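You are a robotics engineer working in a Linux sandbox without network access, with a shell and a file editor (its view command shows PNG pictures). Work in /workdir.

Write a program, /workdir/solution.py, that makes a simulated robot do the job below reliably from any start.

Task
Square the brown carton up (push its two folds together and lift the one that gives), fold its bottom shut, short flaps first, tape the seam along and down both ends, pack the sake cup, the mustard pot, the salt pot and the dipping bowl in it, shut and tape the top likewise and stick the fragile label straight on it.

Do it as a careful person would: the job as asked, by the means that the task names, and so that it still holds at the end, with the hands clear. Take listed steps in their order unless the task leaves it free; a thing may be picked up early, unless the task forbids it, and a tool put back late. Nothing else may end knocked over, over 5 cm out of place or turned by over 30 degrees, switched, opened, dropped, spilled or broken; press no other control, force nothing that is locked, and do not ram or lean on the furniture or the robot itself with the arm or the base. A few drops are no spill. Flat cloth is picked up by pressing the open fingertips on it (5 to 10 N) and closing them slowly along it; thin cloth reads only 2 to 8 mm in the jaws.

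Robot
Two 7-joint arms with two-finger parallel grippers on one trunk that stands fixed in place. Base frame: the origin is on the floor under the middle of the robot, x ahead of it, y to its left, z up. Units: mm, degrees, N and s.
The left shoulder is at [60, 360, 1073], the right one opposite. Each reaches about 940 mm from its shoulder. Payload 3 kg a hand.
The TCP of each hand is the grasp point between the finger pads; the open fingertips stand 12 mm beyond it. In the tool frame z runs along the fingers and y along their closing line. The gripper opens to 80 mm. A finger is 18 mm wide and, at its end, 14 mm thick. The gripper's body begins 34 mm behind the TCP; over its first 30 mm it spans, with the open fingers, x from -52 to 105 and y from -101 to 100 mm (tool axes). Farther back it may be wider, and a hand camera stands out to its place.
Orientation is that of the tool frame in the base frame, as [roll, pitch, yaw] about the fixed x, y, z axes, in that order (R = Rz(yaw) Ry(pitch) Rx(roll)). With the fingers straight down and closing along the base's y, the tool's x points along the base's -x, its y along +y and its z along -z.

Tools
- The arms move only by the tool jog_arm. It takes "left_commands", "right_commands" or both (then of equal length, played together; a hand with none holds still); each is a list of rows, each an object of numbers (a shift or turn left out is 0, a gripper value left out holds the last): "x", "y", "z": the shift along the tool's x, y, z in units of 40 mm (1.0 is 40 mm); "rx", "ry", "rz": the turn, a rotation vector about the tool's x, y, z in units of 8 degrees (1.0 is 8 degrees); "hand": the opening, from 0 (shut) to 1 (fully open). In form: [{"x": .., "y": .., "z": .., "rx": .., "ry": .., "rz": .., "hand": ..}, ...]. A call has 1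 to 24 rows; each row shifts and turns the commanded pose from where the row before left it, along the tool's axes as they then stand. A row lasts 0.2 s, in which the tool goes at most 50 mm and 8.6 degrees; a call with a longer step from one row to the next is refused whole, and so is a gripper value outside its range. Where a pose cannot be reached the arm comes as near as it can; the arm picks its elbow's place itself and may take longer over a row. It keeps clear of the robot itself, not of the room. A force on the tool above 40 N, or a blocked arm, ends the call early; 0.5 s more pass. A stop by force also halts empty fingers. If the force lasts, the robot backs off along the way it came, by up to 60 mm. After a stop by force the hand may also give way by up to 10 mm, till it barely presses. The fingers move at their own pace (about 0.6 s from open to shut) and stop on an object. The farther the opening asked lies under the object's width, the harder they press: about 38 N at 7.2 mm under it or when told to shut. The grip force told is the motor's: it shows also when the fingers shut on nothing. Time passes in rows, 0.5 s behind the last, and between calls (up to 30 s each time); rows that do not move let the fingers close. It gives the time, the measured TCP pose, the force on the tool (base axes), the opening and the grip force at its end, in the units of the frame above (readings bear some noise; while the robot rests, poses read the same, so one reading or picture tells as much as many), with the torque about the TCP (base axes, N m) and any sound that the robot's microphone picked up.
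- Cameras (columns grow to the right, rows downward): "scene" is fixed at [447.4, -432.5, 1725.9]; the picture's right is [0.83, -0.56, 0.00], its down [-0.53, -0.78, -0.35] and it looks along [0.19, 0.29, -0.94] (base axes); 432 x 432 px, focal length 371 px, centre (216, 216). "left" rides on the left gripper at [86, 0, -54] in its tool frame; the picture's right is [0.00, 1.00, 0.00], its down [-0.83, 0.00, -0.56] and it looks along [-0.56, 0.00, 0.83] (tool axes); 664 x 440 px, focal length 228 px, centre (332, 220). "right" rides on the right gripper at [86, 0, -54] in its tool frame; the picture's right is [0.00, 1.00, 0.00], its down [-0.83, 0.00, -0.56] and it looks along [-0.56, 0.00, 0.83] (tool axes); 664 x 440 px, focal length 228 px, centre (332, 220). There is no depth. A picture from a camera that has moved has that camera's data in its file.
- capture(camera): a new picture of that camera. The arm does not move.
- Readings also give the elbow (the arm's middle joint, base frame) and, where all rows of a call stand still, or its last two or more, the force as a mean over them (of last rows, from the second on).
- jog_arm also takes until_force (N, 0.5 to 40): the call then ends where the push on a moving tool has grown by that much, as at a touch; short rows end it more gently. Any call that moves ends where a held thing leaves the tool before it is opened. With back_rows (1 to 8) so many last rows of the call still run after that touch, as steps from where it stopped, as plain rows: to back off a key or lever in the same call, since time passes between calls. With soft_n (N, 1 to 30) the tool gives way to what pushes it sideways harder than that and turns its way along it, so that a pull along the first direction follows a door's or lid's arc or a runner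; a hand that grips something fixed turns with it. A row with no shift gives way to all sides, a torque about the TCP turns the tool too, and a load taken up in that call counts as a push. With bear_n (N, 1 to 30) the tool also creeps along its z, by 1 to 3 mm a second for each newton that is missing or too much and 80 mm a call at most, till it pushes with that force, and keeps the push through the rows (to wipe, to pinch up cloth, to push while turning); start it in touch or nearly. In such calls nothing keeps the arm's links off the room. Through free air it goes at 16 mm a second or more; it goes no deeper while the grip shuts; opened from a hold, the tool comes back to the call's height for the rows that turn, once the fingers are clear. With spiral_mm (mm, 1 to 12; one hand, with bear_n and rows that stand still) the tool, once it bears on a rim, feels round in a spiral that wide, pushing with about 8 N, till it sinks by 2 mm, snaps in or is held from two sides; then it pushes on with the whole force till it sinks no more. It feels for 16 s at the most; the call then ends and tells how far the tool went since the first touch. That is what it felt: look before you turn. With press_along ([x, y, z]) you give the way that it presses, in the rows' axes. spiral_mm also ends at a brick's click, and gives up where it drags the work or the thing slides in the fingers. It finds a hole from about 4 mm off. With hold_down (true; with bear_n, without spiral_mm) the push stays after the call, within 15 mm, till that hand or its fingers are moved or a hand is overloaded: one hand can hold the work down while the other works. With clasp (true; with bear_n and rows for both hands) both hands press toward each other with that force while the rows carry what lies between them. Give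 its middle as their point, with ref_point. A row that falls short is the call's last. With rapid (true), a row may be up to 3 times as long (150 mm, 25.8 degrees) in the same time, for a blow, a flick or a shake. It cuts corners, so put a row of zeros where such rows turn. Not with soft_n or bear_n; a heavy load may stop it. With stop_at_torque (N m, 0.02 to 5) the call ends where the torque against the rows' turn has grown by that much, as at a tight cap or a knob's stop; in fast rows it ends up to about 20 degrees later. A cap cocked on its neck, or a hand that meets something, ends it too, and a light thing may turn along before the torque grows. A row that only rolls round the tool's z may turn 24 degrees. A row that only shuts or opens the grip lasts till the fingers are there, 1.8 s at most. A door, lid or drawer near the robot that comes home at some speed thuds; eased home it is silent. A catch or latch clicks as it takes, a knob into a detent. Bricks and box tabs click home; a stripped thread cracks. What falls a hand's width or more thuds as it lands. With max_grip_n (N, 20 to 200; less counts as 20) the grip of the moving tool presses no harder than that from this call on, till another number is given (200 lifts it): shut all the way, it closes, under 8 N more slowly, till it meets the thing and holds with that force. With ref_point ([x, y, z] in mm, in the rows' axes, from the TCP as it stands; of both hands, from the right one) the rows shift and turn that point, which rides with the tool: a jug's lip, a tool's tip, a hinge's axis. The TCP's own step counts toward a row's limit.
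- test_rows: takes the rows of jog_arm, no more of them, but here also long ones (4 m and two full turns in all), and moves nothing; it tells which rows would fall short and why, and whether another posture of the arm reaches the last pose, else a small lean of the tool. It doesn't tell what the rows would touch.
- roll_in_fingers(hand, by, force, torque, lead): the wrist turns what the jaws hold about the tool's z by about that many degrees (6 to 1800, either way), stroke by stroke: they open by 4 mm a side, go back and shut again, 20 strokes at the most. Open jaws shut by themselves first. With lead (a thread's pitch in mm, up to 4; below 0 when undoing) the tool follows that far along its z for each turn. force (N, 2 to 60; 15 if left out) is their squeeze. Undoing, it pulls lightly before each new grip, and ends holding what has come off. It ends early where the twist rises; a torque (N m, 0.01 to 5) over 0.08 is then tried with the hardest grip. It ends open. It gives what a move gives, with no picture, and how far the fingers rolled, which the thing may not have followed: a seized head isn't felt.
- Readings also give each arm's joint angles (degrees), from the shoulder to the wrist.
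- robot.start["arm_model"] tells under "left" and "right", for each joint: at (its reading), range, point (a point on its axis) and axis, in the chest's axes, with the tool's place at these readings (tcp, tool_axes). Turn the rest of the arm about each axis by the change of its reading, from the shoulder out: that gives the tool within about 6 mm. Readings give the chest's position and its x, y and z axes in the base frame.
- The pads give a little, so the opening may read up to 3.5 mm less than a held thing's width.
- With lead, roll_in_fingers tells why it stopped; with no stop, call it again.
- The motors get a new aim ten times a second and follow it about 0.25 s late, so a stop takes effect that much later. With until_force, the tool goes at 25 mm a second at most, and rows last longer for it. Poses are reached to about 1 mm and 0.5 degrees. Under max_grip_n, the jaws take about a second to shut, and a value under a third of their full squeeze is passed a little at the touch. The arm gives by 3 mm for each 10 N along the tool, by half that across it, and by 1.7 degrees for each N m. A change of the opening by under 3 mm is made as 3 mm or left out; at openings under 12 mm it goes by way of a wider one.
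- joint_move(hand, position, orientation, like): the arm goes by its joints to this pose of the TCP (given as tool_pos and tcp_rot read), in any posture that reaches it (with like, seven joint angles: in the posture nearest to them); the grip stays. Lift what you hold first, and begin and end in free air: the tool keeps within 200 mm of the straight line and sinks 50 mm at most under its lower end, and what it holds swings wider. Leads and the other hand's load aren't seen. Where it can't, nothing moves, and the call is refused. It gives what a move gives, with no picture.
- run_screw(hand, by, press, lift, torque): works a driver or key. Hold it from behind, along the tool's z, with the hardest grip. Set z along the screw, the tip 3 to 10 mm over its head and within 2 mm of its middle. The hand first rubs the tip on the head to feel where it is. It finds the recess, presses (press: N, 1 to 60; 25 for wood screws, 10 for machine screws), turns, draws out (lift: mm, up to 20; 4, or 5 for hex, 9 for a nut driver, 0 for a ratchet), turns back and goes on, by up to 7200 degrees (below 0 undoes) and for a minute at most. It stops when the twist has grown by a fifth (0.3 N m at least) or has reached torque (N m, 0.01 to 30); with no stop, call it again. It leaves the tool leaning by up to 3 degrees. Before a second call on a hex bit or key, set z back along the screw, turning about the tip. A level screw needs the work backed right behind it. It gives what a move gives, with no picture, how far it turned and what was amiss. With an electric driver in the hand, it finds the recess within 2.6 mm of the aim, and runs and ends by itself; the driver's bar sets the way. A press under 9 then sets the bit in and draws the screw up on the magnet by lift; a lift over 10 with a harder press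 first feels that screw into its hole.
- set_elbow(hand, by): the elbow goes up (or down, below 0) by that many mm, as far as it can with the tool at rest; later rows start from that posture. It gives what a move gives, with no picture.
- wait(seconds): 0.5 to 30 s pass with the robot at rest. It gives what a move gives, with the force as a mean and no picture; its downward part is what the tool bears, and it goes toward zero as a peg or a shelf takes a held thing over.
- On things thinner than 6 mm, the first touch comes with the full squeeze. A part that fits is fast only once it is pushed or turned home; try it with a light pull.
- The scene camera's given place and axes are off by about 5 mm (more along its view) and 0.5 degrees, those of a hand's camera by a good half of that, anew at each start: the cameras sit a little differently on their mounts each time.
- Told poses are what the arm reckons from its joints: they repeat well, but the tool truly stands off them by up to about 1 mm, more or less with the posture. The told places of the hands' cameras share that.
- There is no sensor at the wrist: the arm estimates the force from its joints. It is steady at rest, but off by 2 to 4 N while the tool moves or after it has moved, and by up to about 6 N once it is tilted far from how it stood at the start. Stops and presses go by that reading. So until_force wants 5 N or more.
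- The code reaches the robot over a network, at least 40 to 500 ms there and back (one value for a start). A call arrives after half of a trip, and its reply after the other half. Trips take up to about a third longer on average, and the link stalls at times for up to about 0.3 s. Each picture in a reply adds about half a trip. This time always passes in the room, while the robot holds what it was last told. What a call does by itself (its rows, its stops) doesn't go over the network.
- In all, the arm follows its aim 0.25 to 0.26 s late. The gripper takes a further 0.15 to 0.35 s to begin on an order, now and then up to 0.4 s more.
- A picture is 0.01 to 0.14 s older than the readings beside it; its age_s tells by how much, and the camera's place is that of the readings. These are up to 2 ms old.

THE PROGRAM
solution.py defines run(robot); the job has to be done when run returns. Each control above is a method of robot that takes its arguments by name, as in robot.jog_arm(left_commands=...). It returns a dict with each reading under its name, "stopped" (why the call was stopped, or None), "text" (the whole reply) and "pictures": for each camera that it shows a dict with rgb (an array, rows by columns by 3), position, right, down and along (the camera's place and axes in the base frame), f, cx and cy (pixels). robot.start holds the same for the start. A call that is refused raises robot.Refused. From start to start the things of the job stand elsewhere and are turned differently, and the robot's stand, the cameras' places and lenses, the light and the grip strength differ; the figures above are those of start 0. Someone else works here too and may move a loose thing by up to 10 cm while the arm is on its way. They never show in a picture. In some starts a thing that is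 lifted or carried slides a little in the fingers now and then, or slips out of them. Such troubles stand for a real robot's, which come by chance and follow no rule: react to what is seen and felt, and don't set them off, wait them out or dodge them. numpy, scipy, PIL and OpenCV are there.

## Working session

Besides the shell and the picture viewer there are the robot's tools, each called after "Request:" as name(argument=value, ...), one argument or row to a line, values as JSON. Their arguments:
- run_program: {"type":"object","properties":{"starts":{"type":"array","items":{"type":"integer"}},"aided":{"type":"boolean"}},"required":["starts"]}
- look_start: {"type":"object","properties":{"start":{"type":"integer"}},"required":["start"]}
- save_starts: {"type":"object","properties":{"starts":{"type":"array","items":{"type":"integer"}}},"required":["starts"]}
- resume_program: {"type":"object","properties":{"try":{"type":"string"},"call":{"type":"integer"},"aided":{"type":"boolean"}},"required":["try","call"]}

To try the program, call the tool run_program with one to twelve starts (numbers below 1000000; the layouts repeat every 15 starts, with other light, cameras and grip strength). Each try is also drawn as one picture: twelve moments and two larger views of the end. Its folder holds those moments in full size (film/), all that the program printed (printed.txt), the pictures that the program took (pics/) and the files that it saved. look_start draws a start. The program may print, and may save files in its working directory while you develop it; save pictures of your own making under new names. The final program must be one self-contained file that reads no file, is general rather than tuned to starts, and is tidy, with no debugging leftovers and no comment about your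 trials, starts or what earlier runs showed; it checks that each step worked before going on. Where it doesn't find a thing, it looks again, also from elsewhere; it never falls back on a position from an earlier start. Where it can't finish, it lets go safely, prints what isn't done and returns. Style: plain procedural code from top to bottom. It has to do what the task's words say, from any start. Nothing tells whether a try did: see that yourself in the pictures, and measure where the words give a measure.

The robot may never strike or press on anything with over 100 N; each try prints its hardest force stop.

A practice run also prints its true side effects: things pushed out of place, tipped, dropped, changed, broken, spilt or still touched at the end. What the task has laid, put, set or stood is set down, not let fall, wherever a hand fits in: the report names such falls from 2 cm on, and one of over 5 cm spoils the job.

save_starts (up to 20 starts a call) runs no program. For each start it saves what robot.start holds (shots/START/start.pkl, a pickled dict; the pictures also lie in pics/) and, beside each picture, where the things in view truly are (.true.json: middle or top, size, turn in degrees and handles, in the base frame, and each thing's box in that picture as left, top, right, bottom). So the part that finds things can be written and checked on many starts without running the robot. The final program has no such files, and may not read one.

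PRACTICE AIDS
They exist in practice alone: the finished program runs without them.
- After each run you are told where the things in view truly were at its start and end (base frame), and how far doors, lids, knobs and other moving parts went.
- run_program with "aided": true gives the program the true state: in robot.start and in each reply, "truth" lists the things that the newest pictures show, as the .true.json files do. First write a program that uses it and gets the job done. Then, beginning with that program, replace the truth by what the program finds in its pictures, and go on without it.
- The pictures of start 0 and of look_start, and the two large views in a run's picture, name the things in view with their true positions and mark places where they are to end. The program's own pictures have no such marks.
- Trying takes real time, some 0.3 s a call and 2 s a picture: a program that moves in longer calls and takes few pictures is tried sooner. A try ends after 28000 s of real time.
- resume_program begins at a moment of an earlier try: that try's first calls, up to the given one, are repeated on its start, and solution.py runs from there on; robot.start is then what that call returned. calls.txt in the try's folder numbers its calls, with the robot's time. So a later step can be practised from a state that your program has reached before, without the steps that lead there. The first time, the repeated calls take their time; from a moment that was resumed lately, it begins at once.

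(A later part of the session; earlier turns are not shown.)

```bash
cd /workdir; cat src/g_pots.py
```

```text
# ---------------------------------------------------------------- room for the hand

def wrist(hand, pose):
    """Where the forearm ends, and the way from the tool's axis to there."""
    heel, along = pose[0] - pose[1][:, 2] * 207, pose[1][:, 2]
    back = unit(np.cross(np.cross(along, shoulder(hand) - heel), along))
    return heel + back * 88, back


def reach_to_spare(hand, pose):
    """The least of the mm left till the arm is stretched and the degrees left till the wrist is wound up or bent back."""
    arm = wrist(hand, pose)[0] - shoulder(hand)
    wound = swing_and_heading(hand, pose[1])[1] - heading_of(arm) - (135 if hand == "left" else 225)
    slack, bend = ARM - np.linalg.norm(arm), np.degrees(np.arccos(unit(arm) @ pose[1][:, 2]))
    return min(slack, 155 - abs(wound), 2 * (bend - slack / 9))


def drawn_in(hand, pose):
    """The pose, moved toward the robot if the arm doesn't reach it."""
    while np.linalg.norm(arm := wrist(hand, pose)[0] - shoulder(hand)) > ARM - 2:
        pose = shifted(pose, -3 * toward(heading_of(arm)))
    return pose


def hand_balls(hand, pose):
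    """Balls (x, y, z, radius) that fill the fingers, the gripper, its camera, the wrist and the forearm."""
    gap = pose[2] / 2
    balls = [(0, side * (gap + y), z, r) for side in (-1, 1) for y, z, r in ((7, 4, 10), (12, -18, 13))]
    balls += [(0, y, -54, 21) for y in range(-84, 85, 21)] + [(0, y, -80, 30) for y in (-75, 75)]
    balls += [(43 * cos(a), 43 * sin(a), -55, 11) for a in range(0, 360, 45)]
    balls += [(x, y, -59, 19) for x in (72, 98) for y in (-10, 10)] + [(0, 0, z, 52) for z in (-105, -155, -205)]
    balls = vec(*balls)
    balls[:, :3] = pose[0] + balls[:, :3] @ pose[1].T
    centre, back = wrist(hand, pose)
    bracket = np.cross(pose[1][:, 2], back) * (-75 if hand == "left" else 75)
    forearm = unit(shoulder(hand) - centre)
    return np.vstack([balls, *[(*centre + shift, 55) for shift in (0, bracket, bracket + forearm * 80, forearm * 180)]])


def solid(place, half_u=0, half_w=0, top=0, rounded=0, bulge=0):
    """An obstacle: an upright rectangle, widened sideways by rounded, and across and upward by bulge."""
    return place, half_u, half_w, top, rounded, bulge


def gap_to(balls, solids):
    """For each ball, the room between it and the nearest solid."""
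    gaps = np.full(len(balls), np.inf)
    for place, half_u, half_w, top, rounded, bulge in solids:
        u, w, z = ((balls[:, :3] - on_table(place)) @ np.column_stack([toward(place[2]), toward(place[2] + 90), Z])).T
        u, w, z = np.maximum([abs(u) - half_u, abs(w) - half_w, z - top], 1e-9)
        beyond = np.maximum(1 - bulge / np.hypot(w, z), 0)
        aside = np.maximum(np.hypot(u, w * beyond) - rounded, 0)
        gaps = np.minimum(gaps, np.hypot(aside, z * beyond) - balls[:, 3])
    return gaps


def fixtures():
    """The table, the feeder, its label and the paper rolls."""
    feeder = (*local(state["label"], 26, 0, 0)[:2], state["label"][2])
    return [solid(feeder, 999, 999, -8), solid(feeder, 60, 60, 75), solid(state["label"], 58, 39, 76),
            *[solid((state["roll front"] + 400, y, 0), 400, 0, ROLL_HEIGHT, bulge=ROLL_RADIUS) for y in state["rolls"]]]


def other_pots(name):
    return [solid(place, top=POTS[other][0], rounded=POT_RADIUS) for other, place in state["pots"].items() if other != name]


def open_box(place):
    return [solid(place, HALF_LENGTH + 38, HALF_WIDTH + 4, 170), solid(place, HALF_LENGTH + 4, HALF_WIDTH + 54, 162)]


def obstacles(name):
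    return fixtures() + other_pots(name) + state["standing"]


def pack_spot():
    """Where the carton is packed: as far from the pots as the tape gun and the left arm's reach allow."""
    return vec(676, np.clip(state["gun"][1] + 215, -260, -175), ACROSS)


# ---------------------------------------------------------------- handling pots

def pot_pose(place, heading, tilt, short, height, opening=70):
    """A hold of the pot at place, with the TCP at that height and that much short of the pot's axis."""
    return on_table(place, height) - toward(heading) * short * np.sign(tilt), tilted(heading, tilt), opening


def lifted(pose, height, opening=None):
    """The pose that much higher, and a little to the side that the wrist is on."""
    way = 2 * Z - pose[1][:, 2]
    return shifted(pose, way / way[2] * min(height, 70) + Z * max(height - 70, 0), opening)


def best_hold(place, solids, hands=HANDS, tilts=(0, 15, 30, 45, 52), shorts=(0,), height=POT_GRIP, step=15, facing=None):
    """The roomiest way to hold a pot at a place, as (room, hand, heading, tilt, short, height)."""
    holds = []
    for hand, part, tilt, short in itertools.product(hands, range(15, 360, step), tilts, shorts):
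        heading = LOWEST_HEADING[hand] // 15 * 15 + part
        if facing is not None and cos(heading - facing) < 0.9:
            continue
        pose = pot_pose(place, heading, tilt, short, height)
        room = reach_to_spare(hand, pose)
        room = min(room, gap_to(hand_balls(hand, pose), solids).min()) if room > 0 else -99
        ease = min(room, 22) + min(room, 5) - 0.06 * abs(tilt) - 0.01 * abs(heading - 180) - 0.8 * short
        holds.append((ease, room, hand, heading, tilt, short, height))
    return max(holds)[1:]


def travel(hand, pose, height):
    """Go up, across at that height over the table, and down to the pose."""
    up, over = (shifted(end, Z * max(state["table"] + height - end[0][2], 0)) for end in (aim(hand), pose))
    count = (rows_needed(hand, up, over, FREE_PACE, 7.5) + 2) // 3
    move_one(hand, [drawn_in(hand, between(hand, up, over, k / count) if k else up) for k in range(count + 1)] + [pose])


def look_from(hand, point, R):
    travel(hand, drawn_in(hand, eye_at(point, R)), 260)
    return look(hand)


def drag(point, shift, solids=()):
    """Press the right fingertips on a thing's top at point, and slide it over the table."""
    def room(pose):
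        return min(min(reach_to_spare("right", end), *gap_to(hand_balls("right", end)[4:], [*fixtures(), *solids]), 15)
                   for end in (pose, shifted(pose, shift)))

    press = max((tips_at(point, tilted(heading, tilt), 40, edge=9 if tilt < 0 else -9)
                 for tilt in (0, 15, 30, 45, 55, -30, -42) for heading in (*range(180, 391, 15), *range(165, 74, -15))), key=room)
    travel("right", shifted(press, Z * 12), 220)
    if move(right=shifted(press, -Z * 10), mm=1, until_force=8):
        move(right=[shifted(aim("right"), way - Z * 3.5) for way in (0, shift)], mm=6)
    move(right=shifted(aim("right"), Z * 40), mm=10)


def stand_aside(hand):
    pose = on_table((480, 430 if hand == "left" else -450), 330), tilted(180), 80
    if np.linalg.norm(aim(hand)[0] - pose[0]) > 5:
        travel(hand, pose, 260)
        unwind(hand)


def search_pots():
    """Look for the loose pots again, note where they are, and right one that has rolled over."""
    for attempt in range(9):
        stand_aside("right")
        views = [look_from("left", on_table((x, y), 380 - 5 * attempt), tilted(heading, 25))
                 for x, y, heading in ((600, 60, 150), (640, state["rolls"][0] - 130, 180), (780, 60, 0))]
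        found = {name: find_pot(views, name, (750, 100), (230, 420)) for name in state["pots"]}
        state["pots"].update({name: place for name, place in found.items() if place is not None})
        missing = next((name for name, place in found.items() if place is None), None)
        if missing is None:
            return
        fallen = find_fallen_pot(views, missing, obstacles(missing)[1:])
        if fallen is not None:
            try:
                right_pot(missing, *fallen)
            except Slip as slip:
                leave_pot(slip.args[0])
    raise RuntimeError(f"the {missing} doesn't stand anywhere in sight")


def leave_pot(hand):
    let_go(hand, 70)
    move_one(hand, lifted(aim(hand), 60), mm=12)


def hover(name, hold):
    _, hand, *grip = hold
    stand_aside(HANDS[hand == "left"])
    travel(hand, lifted(pot_pose(state["pots"][name], *grip), 60, 80), 240)


def grip_pot(name, hold, lift=60):
    _, hand, *grip = hold
    pose = pot_pose(state["pots"][name], *grip)
    move_one(hand, [lifted(pose, 40), pose], mm=8, until_force=12)
    if np.linalg.norm(aim(hand)[0] - pose[0]) < 4 and 30 < shut(hand, 25) < 58:
        state["taken at"][hand] = aim(hand)
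        move_one(hand, lifted(aim(hand), lift), mm=12)
        return True
    leave_pot(hand)
    return False


def put_pot(hand, pose):
    travel(hand, lifted(pose, 60), 240 if state["standing"] else 150)
    move_one(hand, lifted(pose, 7), mm=8)
    move_one(hand, lifted(pose, -0.3), mm=1, until_force=7)
    leave_pot(hand)


def pick_pot(name, hold, lift=60):
    """Take a pot and lift it a little. False if it isn't where it was noted; then its new place is noted."""
    hover(name, hold)
    noted = state["pots"][name]
    place = find_pot([look(hold[1])], name, noted, (120, 120))
    if place is not None:
        state["pots"][name] = place
        if np.linalg.norm(place - noted) > 7:
            return False
        if grip_pot(name, hold, lift):
            return True
    search_pots()
    return False


def free_spot(name, hold, near):
    """A free spot near that place where this hold can set the pot down, and the pose for that."""
    _, hand, _, tilt, short, height = hold
    front = min(640, *(place[0] for place in state["pots"].values()))
    spots = vec(*[(x, y, state["table"] + 30, POT_RADIUS) for x in np.arange(front, 860, 12) for y in np.arange(-60, state["rolls"][0], 12)])
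    room = np.minimum(gap_to(spots, fixtures()[1:] + other_pots(name)), gap_to(spots - (0, 0, 30, 0), state["keep out"]) + 20)
    wish = np.minimum(room, 50) - 0.12 * np.linalg.norm(spots[:, :2] - near, axis=1) + np.minimum(spots[:, 0] - 630, 0)
    spots = [spots[k] for k in np.argsort(-wish) if room[k] > 20 and np.linalg.norm(spots[k, :2] - state["pots"][name][:2]) > 25]
    for spot in spots[:150]:
        room, _, *grip = best_hold(spot, obstacles(name), (hand,), (tilt,), (short,), height)
        if room > 6 and best_hold(spot, fixtures() + other_pots(name) + open_box(pack_spot()), tilts=(0, 30, 45))[0] > 6:
            return vec(*spot[:2], 0), pot_pose(spot, *grip, None)
    return None, None


def holds_for(names):
    """Ways to take one of these pots, the surest first: where it is tight, higher up and with the fingers' edges."""
    wide, tight = dict(shorts=(0, 8)), dict(tilts=(-30, -22, -14, -6, 2), step=5)
    for least, short, high in ((3, None, False), (2, 0, False), (-1, 0, True), (-2, 3, True), (-4, 6, True)):
        for name in names:
            way = wide if short is None else dict(tight, shorts=(short,), height=HIGHEST_GRIP[name] if high else POT_GRIP + 2)
            holds = sorted((best_hold(state["pots"][name], obstacles(name), (hand,), **way) for hand in HANDS), reverse=True)
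            yield from ((name, hold) for hold in holds if hold[0] > least)


def ways_out(name):
    """Short slides of a pot over free table as (room for a hand at the end, shift), the roomiest first."""
    place, solids, ways = state["pots"][name], obstacles(name), []
    for shift in (toward(way) * far for far in (45, 70, 100) for way in range(0, 360, 15)):
        balls = vec(*[(*on_table(place + shift * part, 20), POT_RADIUS - 2) for part in (0.25, 0.5, 0.75, 1)])
        if (place + shift)[0] > 620 and gap_to(balls, solids[1:] + (state["standing"] or state["keep out"][:1])).min() > 0:
            ways.append((best_hold(place + shift, solids, tilts=(0, 30, 45))[0], shift))
    return sorted(ways, key=lambda way: -way[0])


def slide_pot(name, hold):
    """Slide a pot to where it can be held better. False if there is no way to such a place."""
    room, hand, *grip = hold
    for room_there, shift in ways_out(name):
        poses = [pot_pose(state["pots"][name] + shift * part, *grip, 70 if part == 1 else 50) for part in (0.33, 0.66, 1)]
        on_the_way = min(min(reach_to_spare(hand, pose), *gap_to(hand_balls(hand, pose), obstacles(name))) for pose in poses)
        if room_there > 5 and on_the_way > min(room, 2) - 1:
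            if pick_pot(name, hold, 1):
                move_one(hand, shifted(aim(hand), shift), mm=4, until_force=15)
                state["pots"][name] = state["pots"][name] + shift
                leave_pot(hand)
            return True
    return False


def shift_pot(names, near):
    """Carry the first of these pots that a hand has room for to a free spot. Held by its shoulder, a pot may
    slip out, so it is rather slid."""
    for name, hold in holds_for(names):
        if hold[5] > POTS[name][0] and slide_pot(name, hold):
            return True
        spot, pose = free_spot(name, hold, near)
        if spot is None:
            continue
        if pick_pot(name, hold):
            put_pot(hold[1], pose)
            state["pots"][name] = spot
            state["shifted"].append(name)
        return True
    return False


def right_pot(name, place, mouth, lean):
    """Take a fallen pot with the hand leaning to its mouth's side, and set it down leaning the other way.
    Where there is no room for that, any hold brings it into the open."""
    state["pots"][name] = place
    leaning = (best_hold(place, obstacles(name), tilts=(tilt,), facing=mouth + 180 * (tilt > 0)) for tilt in (-30, 52, -15, 35, 0, 20))
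    for _, hold in itertools.chain(((name, hold) for hold in leaning if hold[0] > 1), holds_for([name])):
        tilt = np.clip(hold[3] + (lean if hold[3] < 10 else -lean), -30, 52)
        pose = free_spot(name, (*hold[:3], tilt, 0, POT_GRIP + hold[4]), (740, place[1]))[1]
        if pose is not None:
            hover(name, hold)
            if grip_pot(name, hold):
                put_pot(hold[1], pose)
            return
    raise RuntimeError(f"no hand can get at the {name}, which has rolled over")


def hook_pot(name):
    """Put one fingertip into a pot that no hold has room for, and slide it to where there is more."""
    def room(hook):
        hand, poses = hook[0], [shifted(hook[1], shift * part) for part in (0, 0.5, 1)]
        return min(min(12, reach_to_spare(hand, pose), *gap_to(hand_balls(hand, pose), solids)) for pose in poses)

    place, solids = state["pots"][name], obstacles(name)
    mouth = on_table(place, POTS[name][0] - 6)
    hooks = [(hand, tips_at(mouth + toward(heading + side) * 47, tilted(heading, tilt), 80))
             for tilt, hand, heading, side in itertools.product((0, -8, 15, -16, 32, -28), HANDS, range(0, 360, 10), (90, -90))]
    for _, shift in ways_out(name)[:3]:
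        hand, pose = hook = max(hooks, key=room)
        if room(hook) > -4:
            stand_aside(HANDS[hand == "left"])
            travel(hand, lifted(pose, 60), 240)
            move_one(hand, lifted(pose, 14), mm=8)
            move_one(hand, pose, mm=2, until_force=6)
            move_one(hand, shifted(aim(hand), shift), mm=4, until_force=15)
            move_one(hand, lifted(aim(hand), 60), mm=8)
            search_pots()
            return True
    return False


def free_pots(names):
    """Shift one of these pots toward the packing place. Failing that, slide one out of its corner, or shift
    another pot away, the least handled and nearest first."""
    def rank(other):
        distance = min(np.linalg.norm(state["pots"][other] - state["pots"][name]) for name in names)
        return other in names, state["shifted"].count(other), distance

    fresh = [name for name in names if state["shifted"][-2:] != [name, name]]
    cornered = (name for name in names if best_hold(state["pots"][name], fixtures() + state["standing"], shorts=(0, 8))[0] < 3)
    require(shift_pot(fresh, (640, pack_spot()[1] + 290))
            or any(hook_pot(name) for name in cornered)
            or any(shift_pot([other], (600, state["rolls"][0])) for other in sorted(state["pots"], key=rank)),
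            f"no hand can get at the {names[0]}")


def clear_pots(keep_out):
    """Move those pots that stand where the carton needs room, or that it would shut off."""
    def in_the_way(name):
        place = state["pots"][name]
        return (gap_to(vec((*on_table(place), POT_RADIUS)), keep_out)[0] < 0
                or best_hold(place, fixtures() + open_box(pack_spot()))[0] < 4)

    state["keep out"], state["standing"] = keep_out, []
    for _ in range(20):
        names = [name for name in POTS if in_the_way(name)]
        if not names:
            return
        try:
            free_pots(names)
        except Slip as slip:
            leave_pot(slip.args[0])
            search_pots()
    raise RuntimeError("the pots could not be moved out of the carton's way")
```

```bash
cd /workdir; cat src/d_fit.py src/e_find.py src/f_survey.py
```

```text
# ---------------------------------------------------------------- fitting outlines to pictures

def shades(view, blur):
    """Per pixel: how light, how red and how yellow it is (all as logarithms), and whether it is clear."""
    if ("shades", blur) not in view:
        red, green, blue = np.log(cv2.GaussianBlur(view["rgb"].astype(np.float32), (0, 0), blur) + 20).transpose(2, 0, 1)
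        view["shades", blur] = np.dstack([(red + green + blue) / 3, red - green, green - blue, view["clear"]])
    return view["shades", blur]


def sample(view, points, blur=0.7):
    pixels = np.clip(project(view, points), -9, 9999).astype(np.float32)
    values = cv2.remap(shades(view, blur), pixels.reshape(len(pixels), -1, 2), None, cv2.INTER_LINEAR)
    return values.reshape(*points.shape[:-1], 4)


def outline(corners, spacing, contrast, closed=True):
    """Rows of (point, direction, contrast) along a polygon. The contrast weighs by how much its left side is
    lighter, redder and yellower than its right side; zeros stand for any difference."""
    corners, rows = vec(*corners), []
    for a, b in list(zip(corners, np.roll(corners, -1, 0)))[:None if closed else -1]:
        count = max(1, round(np.linalg.norm(b - a) / spacing))
        rows += [(*a + (b - a) * (k + 0.5) / count, *unit(b - a), *contrast) for k in range(count)]
    return vec(*rows)


def rectangle(u0, u1, w0, w1, z):
    return [(u0, w0, z), (u1, w0, z), (u1, w1, z), (u0, w1, z)]


def circle(u, w, z, radius):
    return [vec(u, w, z) + toward(angle) * radius / cos(9) for angle in range(0, 360, 18)]


def silhouette(view, place, corners, spacing, contrast):
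    """The outline that a convex body at about this place shows to a camera."""
    pixels = project(view, vec(*[local(place, *corner) for corner in corners])).astype(np.float32)
    return outline(vec(*corners)[cv2.convexHull(pixels, clockwise=True, returnPoints=False).ravel()], spacing, contrast)


def match(views, edges, places, step):
    """How well the edges show in the views (1 at best), for each place (x, y, heading, rise)."""
    R = Rotation.from_euler("z", places[:, 2:3], degrees=True).as_matrix().transpose(0, 2, 1).astype(np.float32)
    origins = (places[:, None, [0, 1, 3]] + Z * state["table"]).astype(np.float32)
    total = seen = 0
    for view, rows in zip(views, edges):
        points = origins + rows[:, :3].astype(np.float32) @ R
        left = np.cross(view["eye"].astype(np.float32) - points, rows[:, 3:6].astype(np.float32) @ R)
        left *= max(1.6, 0.7 * step) / np.sqrt((left * left).sum(-1, keepdims=True))
        inner, outer = (sample(view, points + side * left, 0.7 if step < 5 else 1.5) for side in (1, -1))
        change, clear = (inner - outer)[..., :3], inner[..., 3] * outer[..., 3] > 0.99
        strength = np.where(rows[:, 6:].any(1), (change * rows[:, 6:]).sum(-1), abs(change) @ vec(4, 8, 6))
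        total, seen = total + (strength / np.hypot(strength, 1) * clear).sum(1), seen + clear.sum(1)
    return total / np.maximum(seen, 0.7 * np.sqrt(len(views)) * np.mean([len(rows) for rows in edges]))


def fit(views, edges, guess, spans, step):
    """Search round a place, coarse to fine, by spans in x, y, heading and rise. Gives the place and its match."""
    edges = edges if isinstance(edges, list) else [edges] * len(views)
    best, spans = np.r_[guess, 0, 0][:4], np.r_[spans, 0, 0][:4]
    per_mm = vec(1, 1, np.degrees(1 / max(np.hypot(*rows[:, :2].T).mean() for rows in edges)), 1)
    while True:
        ranges = [np.arange(-n, n + 1) for n in np.ceil(spans / per_mm / step - 1e-6)]
        places = best + vec(*itertools.product(*ranges)) * per_mm * step
        scores = np.concatenate([match(views, edges, places[k:k + 2000], step) for k in range(0, len(places), 2000)])
        best = places[scores.argmax()]
        if step < 0.4:
            return best, scores.max()
        spans, step = (spans > 0) * per_mm * step, step / 2


# ---------------------------------------------------------------- finding things

def find_flat(views, guess, spans, rise):
    """The flat carton's middle and the heading from its left fold to its right one."""
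    half = [(-181, 0, 6), (-181, -50, 6), (-177.5, -52, 7), (-177.5, -123, 7), (-33, -123, 12), (-28, -127, 13),
            (178, -127, 12), (178, -52, 12), (181.5, -50, 11), (181.5, 0, 11)]
    corners = half + [(u, -w, z) for u, w, z in half[-2:0:-1]]
    place = fit(views, outline(corners, 70, CARD), guess, spans, 10)[0]
    place, score = fit(views, outline(corners, 15, CARD), place, (6, 6, 2, rise), 3)
    return place if score > 0.4 else None


def find_gun(views, guess, spans, side=1):
    """The gun's middle and the heading of its nose. Side is 1 where its red hub is up, -1 where its grey plate is."""
    plate = [(u, w, 58) for u, w in ((-38, -24), (62, -24), (146, 42), (144, 53), (-38, 30))]
    head, w = outline(circle(36, 9.5, 54.5, 37), 99, RED) if side > 0 else outline(plate, 22, GREY), -17.25 * side
    place = fit(views, np.vstack([head, outline(rectangle(-153, -28, w - 13, w + 13, 35), 25, RED)]), guess, spans, 10)[0]
    handle = [corner for z in (16, 42) for corner in rectangle(-153.5, -28, w - 10.75, w + 10.75, z)]
    edges = [np.vstack([head, silhouette(view, place, handle, 15, RED)]) for view in views]
    place, score = fit(views, edges, place, (4, 4, 4), 2)
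    return place[:3] if score > 0.45 else None


def find_label(views, guess, spans, height=FEEDER):
    """The label's middle and the heading from its free end to its red band."""
    edges = np.vstack([outline(rectangle(-57, 57, -38, 38, height), 19, WHITE), outline(rectangle(25, 52, -33, 33, height), 19, RED)])
    place, score = fit(views, edges, guess, spans, 8)
    return place[:3] if score > 0.52 else None


def pot_of_colour(shade):
    miss, name = min((np.linalg.norm((shade - colour) / (0.17, 0.25)), name) for name, (_, _, colour) in POTS.items())
    return name if miss < 1 else None


def find_pot(views, name, guess, spans):
    """A pot is a dark mouth in a rim of its own colour."""
    height, mouth, _ = POTS[name]
    edges, rim = outline(circle(0, 0, height, mouth), 99, DARK), vec(*circle(0, 0, height, mouth + 2.5))
    places = vec(*[(guess[0] + dx, guess[1] + dy, 0, 0) for dx in np.arange(-spans[0], spans[0] + 1, 4)
                   for dy in np.arange(-spans[1], spans[1] + 1, 4)])
    scores = match(views, [edges[::2]] * len(views), places, 4)
    for _ in range(8):
        peak = places[scores.argmax()]
        scores[np.linalg.norm(places - peak, axis=1) < 25] = -1
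        place, score = fit(views, edges, peak, (6, 6), 2)
        shade = np.vstack([sample(view, rim + on_table(place)) for view in views])
        shade = shade[shade[:, 3] > 0.99]
        if score > 0.55 and len(shade) and pot_of_colour(np.median(shade[:, 1:3], 0)) == name:
            return place[:3]
    return None


def pot_edges(view, name, place, mouth, lean):
    """The outline, the sleeve's edges and the mouth of a pot at about this place that leans toward the heading mouth."""
    (height, radius, _), R, sight = POTS[name], turn(toward(mouth + 90), lean), unit(view["eye"] - on_table(place))
    profile = (-8.5, 26), (8.5, 26), (height / 2, radius), (height / 2, radius + 2.5), (-height / 2, 11), (7 - height / 2, 20)
    rings = [vec(*circle(0, 0, *ring)) @ R.T + Z * (27 if lean < 180 else height / 2) for ring in profile]
    sleeve = np.vstack([outline(rings[0], 99, LIGHT if lean < 180 else ANY), outline(rings[1], 99, ANY)])
    edges = [sleeve[np.cross(sleeve[:, 3:6], R[:, 2]) @ sight > 0.2], silhouette(view, place, np.vstack(rings), 8, ANY)]
    return np.vstack(edges + [outline(rings[2], 99, DARK)] * int(R[:, 2] @ sight > 0.4))


def find_fallen_pot(views, name, solids):
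    """A pot that has rolled over shows as a ball where none of the solids is. Gives its place and its axis."""
    balls, fits = [], []
    for tile in itertools.product(range(570, 960, 40), np.arange(-200, state["rolls"][0] + 40, 40)):
        rings = [circle(0, 0, 0, 26) @ axes(view["eye"] - on_table(tile), X).T + Z * 24 for view in views]
        edges = [np.vstack([outline(ring, 99, contrast) for contrast in (CLAY, ANY, ANY)]) for ring in rings]
        places = vec(*[(tile[0] + dx, tile[1] + dy, 0, 0) for dx, dy in itertools.product(range(-20, 20, 2), repeat=2)])
        scores = match(views, edges, places, 6) * (gap_to(places + (0, 0, state["table"], 20), solids) > 0)
        balls.append((scores.max(), *places[scores.argmax(), :3]))
    leans = [(0, 180), *itertools.product(range(0, 360, 15), (52, 90, 126))]
    for (_, *ball), (mouth, lean) in itertools.product(sorted(balls)[-3:], leans):
        place, score = fit(views, [pot_edges(view, name, ball, mouth, lean) for view in views], ball, (9, 9), 3)
        fits.append((score, *place[:3], mouth, lean))
    score, *place, mouth, lean = max(fits)
    return (vec(*place), turn(toward(mouth + 90), lean) @ Z) if score > 0.5 else None


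def find_rolls(views, left_of, right_of):
    """The y of both paper rolls' axes, which lie beyond these. If they don't show, they are taken to lie close by."""
    lowest, highest, edges = left_of + 40, right_of - 40 + ROLLS_APART, []
    middle = (lowest + highest) / 2
    for view in views:
        axis = vec(0, 0 if view["hand"] == "left" else -ROLLS_APART, ROLL_HEIGHT)
        sight = (view["eye"] - on_table((0, middle)) - axis) * (0, 1, 1)
        angle = np.degrees(np.arccos(ROLL_RADIUS / np.linalg.norm(sight)))
        flanks = [axis + turn(X, side * angle) @ unit(sight) * ROLL_RADIUS for side in (1, -1)]
        edges.append(np.vstack([outline([flank - X * 100, flank + X * 100], 15, ANY, False) for flank in flanks]))
    place, score = fit(views, edges, (800, middle), (0, abs(highest - middle)), 2)
    return (place[1], place[1] - ROLLS_APART) if score > 0.6 else (left_of + 80, right_of - 120)


def find_roll_front(views):
    """The x of the end plate that stands ahead of the left paper roll. If it doesn't show, the roll fills the bench."""
    arc = [Z * ROLL_HEIGHT + vec(20, ROLL_RADIUS * cos(angle), ROLL_RADIUS * sin(angle)) for angle in range(30, 151, 6)]
    edges = np.vstack([outline(arc, 99, (2, 0, 4), False), outline(rectangle(0, 14, -60, 60, 91), 8, ANY)])
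    place, score = fit(views, edges, (650, state["rolls"][0]), (100, 0), 2)
    return place[0] if score > 0.46 else 400


def box_faces(base, short, long, skew=0):
    """Walls and upper flaps of the standing carton, each as (corner, side, side). The flaps' angles count inward
    from upright; skew is by how much the corners are off square."""
    walls, flaps = [], []
    for heading in (0, 90, 180, 270):
        out, along, end = toward(heading), toward(heading + 90), heading % 180 == 0
        depth, half = (HALF_LENGTH, HALF_WIDTH) if end else (HALF_WIDTH, HALF_LENGTH)
        hinge, angle = (base + WALL, short) if end else (base + WALL + BOARD, long)
        walls.append((out * (depth + BOARD) - along * (half + BOARD), along * 2 * (half + BOARD), Z * hinge))
        flaps.append((out * (depth + 2) - along * (half - 2) + Z * (hinge + BOARD * sin(angle)), along * 2 * (half - 2),
                      (Z * cos(angle) - out * sin(angle)) * FLAP))
    return vec(*walls, *flaps) @ vec(X, toward(90 + skew), Z)


def unhidden(rows, view, place, faces):
    """Those rows of an outline that none of the faces hides from the camera."""
    eye = turn(Z, -place[2]) @ (view["eye"] - on_table(place))
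    keep = np.ones(len(rows), bool)
    for corner, a, b in faces:
        to_face = np.linalg.inv(np.column_stack([a, b, unit(np.cross(a, b))]))
        start, end = (rows[:, :3] - corner) @ to_face.T, to_face @ (eye - corner)
        crossing = (start + (end - start) * start[:, 2:] / (start[:, 2:] - end[2]))[:, :2]
        keep &= (start[:, 2] * np.sign(end[2]) > -1) | (abs(crossing - 0.5) > 0.505).any(1)
    return rows[keep]


def find_box(views, guess, spans, shape):
    def fit_faces(place, skew, with_flaps, spans, step):
        faces = box_faces(*shape, skew)
        rows = [outline([c + b, c, c + a], 20 if with_flaps else 10, ANY, False) for c, a, b in faces[:4]]
        if shape[2] == 90:
            rows.append(outline([(*c[:2], shape[0] + HEIGHT - 1) for c, _, _ in faces[:4]], 10, ANY))
        elif with_flaps:
            rows += [outline([c, c + b, c + a + b, c + a], 20, ANY, False) for c, a, b in faces[4:]]
        return fit(views, [unhidden(np.vstack(rows), view, place, faces) for view in views], place, spans, step)

    rough = fit_faces(guess, 0, True, spans, 4)[0]
    place, score = max((fit_faces(rough, skew, False, (3, 3, 1.5), 1.5) for skew in range(-5, 6)), key=lambda found: found[1])
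    return place[:3], score


def survey():
    """Look at the bench from several sides, calibrate the hand cameras and find the things of the job."""
    views = [make_view(hand, state["reading"]["pictures"][hand]) for hand in HANDS]
    stations = [((600, 180, 1100, 180, 12), (600, -350, 1100, 180, 12)),
                ((640, 90, 1040, 90, 10), (640, -260, 1040, 120, 10)),
                ((780, 160, 1060, 0, 30), (780, -380, 1060, 360, 30)),
                ((700, 250, 1010, 150, 30), (720, -480, 1010, 240, 30))]
    for offset in (vec(0, 0, 0), vec(-50, -60, 60)):
        for pair in stations:
            move(*[eye_at(station[:3] + offset, tilted(*station[3:])) for station in pair])
            views += [look(hand) for hand in HANDS]
        heights = calibrate(views)
        heights = heights[(heights > 550) & (heights < 900)]
        commonest = max(heights, key=lambda z: (abs(heights - z) < 3).sum())
        state["table"] = np.percentile(heights[abs(heights - commonest) < 16], 25)
        flat = find_flat(views[3::2], (740, -220, -90), (120, 300, 40), 12)
        if flat is None:
            continue
        state["table"] += flat[3]
        state["box"] = flat[:3]
        state["gun"] = find_gun(views[3::2], (820, -540, 5), (170, 250, 55))
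        state["label"] = find_label(views[2::2], (860, 180, 0), (110, 250, 45))
        state["pots"] = {name: find_pot(views[2:], name, (750, 100), (220, 400)) for name in POTS}
        if all(place is not None for place in (state["gun"], state["label"], *state["pots"].values())):
            leftmost = max(state["label"][1] + 35, *(place[1] for place in state["pots"].values()))
            state["rolls"], state["gun home"] = find_rolls(views, leftmost, state["gun"][1] - 50), state["gun"]
            state["roll front"] = find_roll_front(views[2::2])
            return
    raise RuntimeError("not all things of the job can be seen")


def station(hand, place):
    """A pose high beside the carton, from which the hand's camera sees it."""
    heading = 120 if hand == "left" else 240
    return drawn_in(hand, eye_at(on_table(place, 380) + toward(heading) * 280, tilted(heading, -8)))


def look_from_stations(place):
    move(*[station(hand, place) for hand in HANDS])
    for hand in HANDS:
        unwind(hand)
    return [look(hand) for hand in HANDS]


def locate_box(base, short, long):
    """Look at the standing carton with both hands and note where it is."""
    for offset, spans, least in (((0, 0, 0), (16, 16, 7), 0.53), ((-40, 0, 0), (110, 110, 20), 0.45)):
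        place, score = find_box(look_from_stations(state["box"] + offset), state["box"], spans, (base, short, long))
        if score > least:
            state["box"] = place
            return place
    raise RuntimeError("the carton doesn't stand as it should")


def on_box(u, w, z):
    return local(state["box"], u, w, z)
```

```bash
cd /workdir; cat src/j_pack.py src/k_label.py src/y_run.py; cat dev/fp5.py; cat dev/cs.py; ls dev/../src/../dev/x_* src/x_* 2>/dev/null; find . -name "x_tip2.py"
```

```text
# ---------------------------------------------------------------- packing

def fetch_pot(name):
    """Take the pot with the right hand, held for packing. False if it first had to be found or moved within reach."""
    state["keep out"], state["standing"] = [solid(state["box"], HALF_LENGTH + 125, 400)], open_box(state["box"])
    hold = best_hold(state["pots"][name], obstacles(name), ("right",), (30,))
    if hold[0] > 4:
        return pick_pot(name, hold)
    free_pots([name])
    return False


def in_box(u, w, z, roll=0, pivot=0, opening=None):
    """The right hand's pose in the carton with the TCP at (u, w, z) and the camera over the nearer long wall, then
    rolled about a point pivot above the TCP so that the fingers swing toward greater u. The gripper is as long as
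    the carton, so only this reaches the ends."""
    rolled = turn(toward(state["box"][2] + 90), -roll)
    return on_box(u, w, z + pivot) - rolled @ Z * pivot, rolled @ tilted(state["box"][2] + 90 * np.sign(w), 30), opening


def look_in_box():
    return [look_from("right", on_box(0, 0, 290), tilted(180, 34))]


def set_in(name, u, across, roll):
    """Fetch a pot and stand it on the carton's floor; across gives w at three heights on its way down.
    False if it slipped and stands elsewhere in the carton."""
    floor = (2 * BOARD if roll else BOARD) + 14 * abs(sin(roll))
    way = [in_box(u, w, floor + POT_GRIP + height, roll, -POT_GRIP) for w, height in zip(across, (190, 45, 0))]
    for _ in range(12):
        try:
            if fetch_pot(name):
                travel("right", way[0], 240)
                move(right=way[1], mm=15)
                move(right=way[2], mm=4, until_force=15)
                require(aim("right")[0][2] < way[2][0][2] + 15, f"something is in the {name}'s way in the carton")
                let_go("right", width("right") + 11)
                move(right=shifted(aim("right"), Z * 30), mm=10)
                return True
        except Slip as slip:
            leave_pot(slip.args[0])
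            if slip.args[0] == "right" and find_pot(look_in_box(), name, state["box"], (60, 88)) is not None:
                return False
            search_pots()
    raise RuntimeError(f"the {name} could not be packed")


def push_to_end(side, w):
    """Put the shut fingers beside the pot just set down, and open them to slide it to that end."""
    move(right=in_box(0, w, 78, -12 * side, 60))
    shut("right", 20)
    move(right=[in_box(0, w, 44, -12 * side, 60), in_box(0, w, 44, 8 * side, 60)], mm=8, deg=4)
    move(right=[in_box(0, w, 44, 8 * side, 60, opening) for opening in range(14, 57, 6)], mm=1)
    move(right=in_box(0, w, 80, opening=46), mm=10)


def pack_pots():
    places = (("dipping bowl", 32, (-18, -37, -43), 17), ("mustard pot", -32, (-16, -33, -38), -17),
              ("salt pot", 0, (25, 44, 26), 0), ("sake cup", 0, (-18, -37, -41), 0))
    stood = {}
    for name, u, across, roll in places:
        if set_in(name, u, across, roll):
            if roll:
                push_to_end(np.sign(roll), across[-1])
            move(right=in_box(0, across[0], 250), mm=20)
            stood[name] = 72 * np.sign(u), 0.7 * across[-1], 0
        del state["pots"][name]
        locate_box(0, -27, -42)
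    views = look_in_box()
    for name, spot in stood.items():
        mouth = outline(circle(0, 0, POTS[name][0] + BOARD, POTS[name][1]), 99, ANY)
        require(fit(views, mouth, on_box(*spot)[:2], (27, 32), 3)[1] > 0.7, f"the {name} doesn't stand in the carton")


# ---------------------------------------------------------------- the label

def label_pinch(point, heading, style, opening=None):
    """The left hand's pose with its fingertips at point, one over the other, pointing down toward heading. The style
    gives the camera's side (1 is left) and how far the wrist is swung to the right in the plane of the pads."""
    side, swing = style
    R = turn(toward(heading + 90), -50) @ tilted(heading + 90 * side)
    return point - R[:, 2] * 12, turn(R[:, 1], side * swing) @ R, opening


def locate_label():
    for x, heading in ((720, 150), (660, 180)):
        view = look_from("left", on_table((x, state["label"][1]), 300), tilted(heading, 10))
        place = find_label([view], state["label"], (110, 110, 30))
        if place is not None:
            state["label"] = place
            return place
    raise RuntimeError("the label can't be seen on its feeder")


def peel_label(bite):
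    """Pinch that much of the label's free end in a style that keeps clear of the paper roll, lift it off and tell the style."""
    def room(style):
        pose = label_pinch(local(place, -66, 0, FEEDER + 3), place[2], style, 36)
        return min(8, *gap_to(hand_balls("left", pose), fixtures()[3:]))

    place = locate_label()
    style = max(((1, 0), (1, 10), (-1, 0), (-1, 10), (-1, 20), (-1, 28)), key=room)
    travel("left", drawn_in("left", (local(place, -110, 0, 240), tilted(place[2] + 90 * style[0]), 36)), 240)
    unwind("left")   # turned first and tilted after, the wrist doesn't flip over
    travel("left", label_pinch(local(place, -72, 0, FEEDER + 12), place[2], style, 36), 240)
    move(left=[label_pinch(local(place, u, 0, FEEDER + z), place[2], style) for u, z in ((-66, 3), (bite - 61, 3), (bite - 57, 8))], mm=5)
    shut("left", 20)
    move(left=label_pinch(local(place, -90, 0, 150), place[2], style), mm=4)
    move(left=label_pinch(local(place, -110, 0, 240), place[2], style), mm=15)
    return style


def lay_label(style):
    """Touch the carton with the label's far edge and lower the rest about it. The glue clings to the fingers,
    so the right hand holds the label down while they draw off."""
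    heading = state["box"][2]
    arc = [label_pinch(on_box(57 - 100 * cos(a), LABEL_ASIDE, HEIGHT + 100 * sin(a)), heading, style)
           for a in np.linspace(55, 15 + 0.3 * style[1], 5)]
    press = tips_at(on_box(46, LABEL_ASIDE, HEIGHT - 3), tilted(heading - 70, -35), 12, edge=9)
    move(left=shifted(arc[0], Z * 40), mm=20)
    move(left=arc[0], mm=8)
    move(left=arc[1:], mm=4)
    travel("right", shifted(press, toward(heading - 70) * 120 + Z * 70), 260)
    move(right=shifted(press, Z * 14), mm=15)
    move(right=press, mm=3)
    let_go("left", 13)
    move(left=shifted(aim("left"), Z * 14 - toward(heading) * 30), mm=3)
    move(left=shifted(aim("left"), Z * 60 - toward(heading) * 30, 80), mm=8)
    move(right=shifted(press, toward(heading - 70) * 20 + Z * 70), mm=10)


def label_on_box():
    return find_label(look_from_stations(state["box"]), (*on_box(0, LABEL_ASIDE, 0)[:2], state["box"][2]), (40, 40, 30), HEIGHT)


def stick_label():
    stand_aside("right")
    for bite in (16, 18, 20, 17):
        try:
            lay_label(peel_label(bite))
        except Slip:
            move(left=lifted(aim("left"), 80, 36), mm=8)
        place = label_on_box()
        if place is not None:
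            break
    require(place is not None, "the label didn't get onto the carton")
    dabs = [tips_at(local(place, u, w, HEIGHT + z), tilted(place[2] + 180), 24)
            for w, direction in ((-8, 1), (8, -1)) for u in np.linspace(48, -48, 7)[::direction] for z in (7, -3, -3, -3, 7)]
    travel("right", shifted(dabs[0], Z * 25), 200)
    move(right=dabs, mm=5)
    move(right=shifted(dabs[-1], Z * 80), mm=20)
    place = label_on_box()
    require(place is not None and abs(place[2] - state["box"][2]) < 5, "the label isn't straight")


# ---------------------------------------------------------------- the job

def close_bottom():
    turn_box((SKIRT, 0, 0), -90, vec(*WORK_SPOT, ACROSS))
    if not fold_short_flaps(SKIRT, 0, 155):   # a long flap that leans in stands in their way
        turn_box((SKIRT, 0, 0), -90, vec(*WORK_SPOT, ALONG))
        splay_flaps(state["box"][2] + 90, HALF_WIDTH, SKIRT + WALL + BOARD, 27)
        turn_box((SKIRT, 0, -6), -90, vec(*WORK_SPOT, ACROSS))
        require(fold_short_flaps(SKIRT, 0, 155), "the bottom's short flaps jam")
    turn_box((SKIRT, 90, 0), -90, vec(*WORK_SPOT, ALONG))
    fold_long_flaps(SKIRT, 0, HANDS)
    hold_seam(SKIRT)


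def tape_bottom():
    tape_seam(SKIRT)


def open_top():
    turn_over()
    locate_box(0, 0, 0)
    splay_flaps(state["box"][2] + 90, HALF_WIDTH, WALL + BOARD, 88)
    turn_box((0, 0, -42), 0, pack_spot())
    splay_flaps(state["box"][2] + 180, HALF_LENGTH, WALL, 60)
    locate_box(0, -27, -42)


def close_top():
    require(fold_short_flaps(0, -30, 135), "the top's short flaps jam")
    turn_box((0, 80, -40), -90, vec(*WORK_SPOT, ALONG))
    fold_long_flaps_over_pots()
    hold_seam(0)


def tape_top():
    tape_seam(0)


def let_go_safely(hand):
    """Set down what the hand still carries where it took it, open the fingers and draw them back."""
    with suppress(RuntimeError, state["robot"].Refused):
        if hand in state["taken at"] and width(hand) > 15 and state["reading"][hand + "_grasp_force"] > 8:
            travel(hand, shifted(state["taken at"][hand], Z * 25), 400)
            move_one(hand, shifted(state["taken at"][hand], -Z * 3), mm=2, until_force=7)
    with suppress(RuntimeError, state["robot"].Refused):
        let_go(hand, width(hand) + 12)
        move_one(hand, lifted(aim(hand), 150), mm=10)


STEPS = [survey, make_room, square_up, stand_up, close_bottom, tape_bottom, open_top, pack_pots, close_top, tape_top,
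         stick_label, return_gun]


def run(robot):
    state.clear()
    state.update({"robot": robot, "reading": robot.start, "heard": "", "mount": {}, "taken at": {}, "shifted": []})
    state["aim"] = {hand: measured(hand) for hand in HANDS}
    for index, step in enumerate(STEPS):
        try:
            step()
        except (RuntimeError, robot.Refused) as problem:
            for hand in HANDS[::-1]:
                let_go_safely(hand)
            print(f"Stopped by {problem!r}. Not done:", ", ".join(left.__name__.replace("_", " ") for left in STEPS[index:]))
            return
    print("The carton is packed, taped and labelled.")
from cs import *
def pe(view, name, place, mouth, lean, sil=True):
    (height, radius, colour), R, sight = POTS[name], turn(toward(mouth + 90), lean), unit(view["eye"] - on_table(place))
    profile = (-8.5, 26), (8.5, 26), (height / 2, radius + 2.5), (-height / 2, 11), (7 - height / 2, 20)
    rings = [vec(*circle(0, 0, *ring)) @ R.T + Z * 27 for ring in profile]
    glaze=(0,*(K*unit(vec(*colour)-SLEEVE)))
    sleeve = np.vstack([outline(rings[0], 99, LIGHT), outline(rings[1], 99, glaze)])
    edges = [sleeve[np.cross(sleeve[:, 3:6], R[:, 2]) @ sight > 0.2]]
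    if sil: edges.append(silhouette(view, place, np.vstack(rings), 8, ANY)[::SK])
    return np.vstack(edges)
K=10; SLEEVE=vec(0.24,0.3); SK=1
def one(f):
    c=case(f); tc=vec(*c['t']['centre'][:2],0); V=c['views']; fits=[]
    for m,l in itertools.product(range(0,360,15),(52,90,126)):
        p,s=fit(V,[pe(v,c['name'],tc+(2,2,0),m,l) for v in V],tc+(2,2,0),(9,9),3); fits.append((s,*p[:3],m,l))
    b=max(fits); by={l:max([r[0] for r in fits if r[5]==l]) for l in (52,90,126)}
    E=[pe(v,c['name'],b[1:4],*b[4:],False) for v in V]; inner=match(V,E,vec((*b[1:4],0)),2)[0]
    a=turn(toward(b[4]+90),b[5])@Z; n=unit(Z-a*a[2]); cols=[np.median(np.vstack([sample(v,(on_table(b[1:3],27)+a*z+n*r)[None]) for v in V]),0)[:3].round(2) for z,r in ((13,22),(0,26),(-13,20))]
    return f"{c['f']:5} {c['name'][:4]} t{c['t']['tilt']:3} -> l{b[5]:3} m{b[4]:3} err {np.hypot(b[1]-tc[0],b[2]-tc[1]):4.1f} "+' '.join(f'{v:.2f}' for v in by.values())+f" inner {inner:.2f} "+(str(cols[0])+str(cols[1]) if c['t']['tilt']==90 else '')
if __name__=='__main__':
    import multiprocessing as mp
    with mp.Pool(2) as P: print(*P.map(one,fallen()[::1]+sorted(glob.glob('../runs/08[2-9]*/case*.pkl')),1),sep='\n')
from plan import *
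def unpack(d):
    v=dict(d); v['rgb']=cv2.imdecode(d['png'],-1); v['clear']=cv2.imdecode(d['clearpng'],-1); return v
def case(f):
    c=pickle.load(open(f,'rb')); c['views']=[unpack(v) for v in c['views']]; c['f']=f.split('/')[-2][9:]+'.'+f[-5]
    state.update(table=c['table'],rolls=c['rolls'],label=c['label'],box=c['box'],standing=[],pots={n:vec(*c['T'][n]['centre'][:2],0) for n in POTS})
    c['t']=c['T'][c['name']]; return c
def fallen(): 
    out=[]
    for f in sorted(glob.glob('/workdir/runs/081_*/case*.pkl')):
        c=pickle.load(open(f,'rb')); t=c['T'][c['name']]
        if t['tilt']>20 and 700<t['centre'][2]<790: out.append(f)
    return out
def crop(v,p,r=26,s=3):
    ci=np.round(project(v,vec(*p))).astype(int); im=cv2.copyMakeBorder(v['rgb'],300,300,300,300,0); ci=np.clip(ci,-200,[860,640])+300
    return cv2.resize(im[ci[1]-r:ci[1]+r,ci[0]-r:ci[0]+r],None,fx=s,fy=s,interpolation=cv2.INTER_CUBIC)
if __name__=='__main__':
    T=[]
    for f in fallen():
        c=case(f); im=np.hstack([crop(v,c['t']['centre'],22,3) for v in c['views']])
        p=find_fallen_pot(c['views'],obstacles(c['name'])[1:]); e=None if p is None else round(np.linalg.norm(p[:2]-c['t']['centre'][:2]))
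        cv2.putText(im,f"{c['f']} t{c['t']['tilt']} y{c['t']['yaw']:.0f} e{e}",(2,12),0,.45,(255,255,255),1); T.append(im)
    T+=[T[0]*0]*(-len(T)%3)
    save(np.vstack([np.hstack(T[k:k+3]) for k in range(0,len(T),3)]))
dev/../src/../dev/x_tip.py
dev/../src/../dev/x_tip2.py
./dev/x_tip2.py
```

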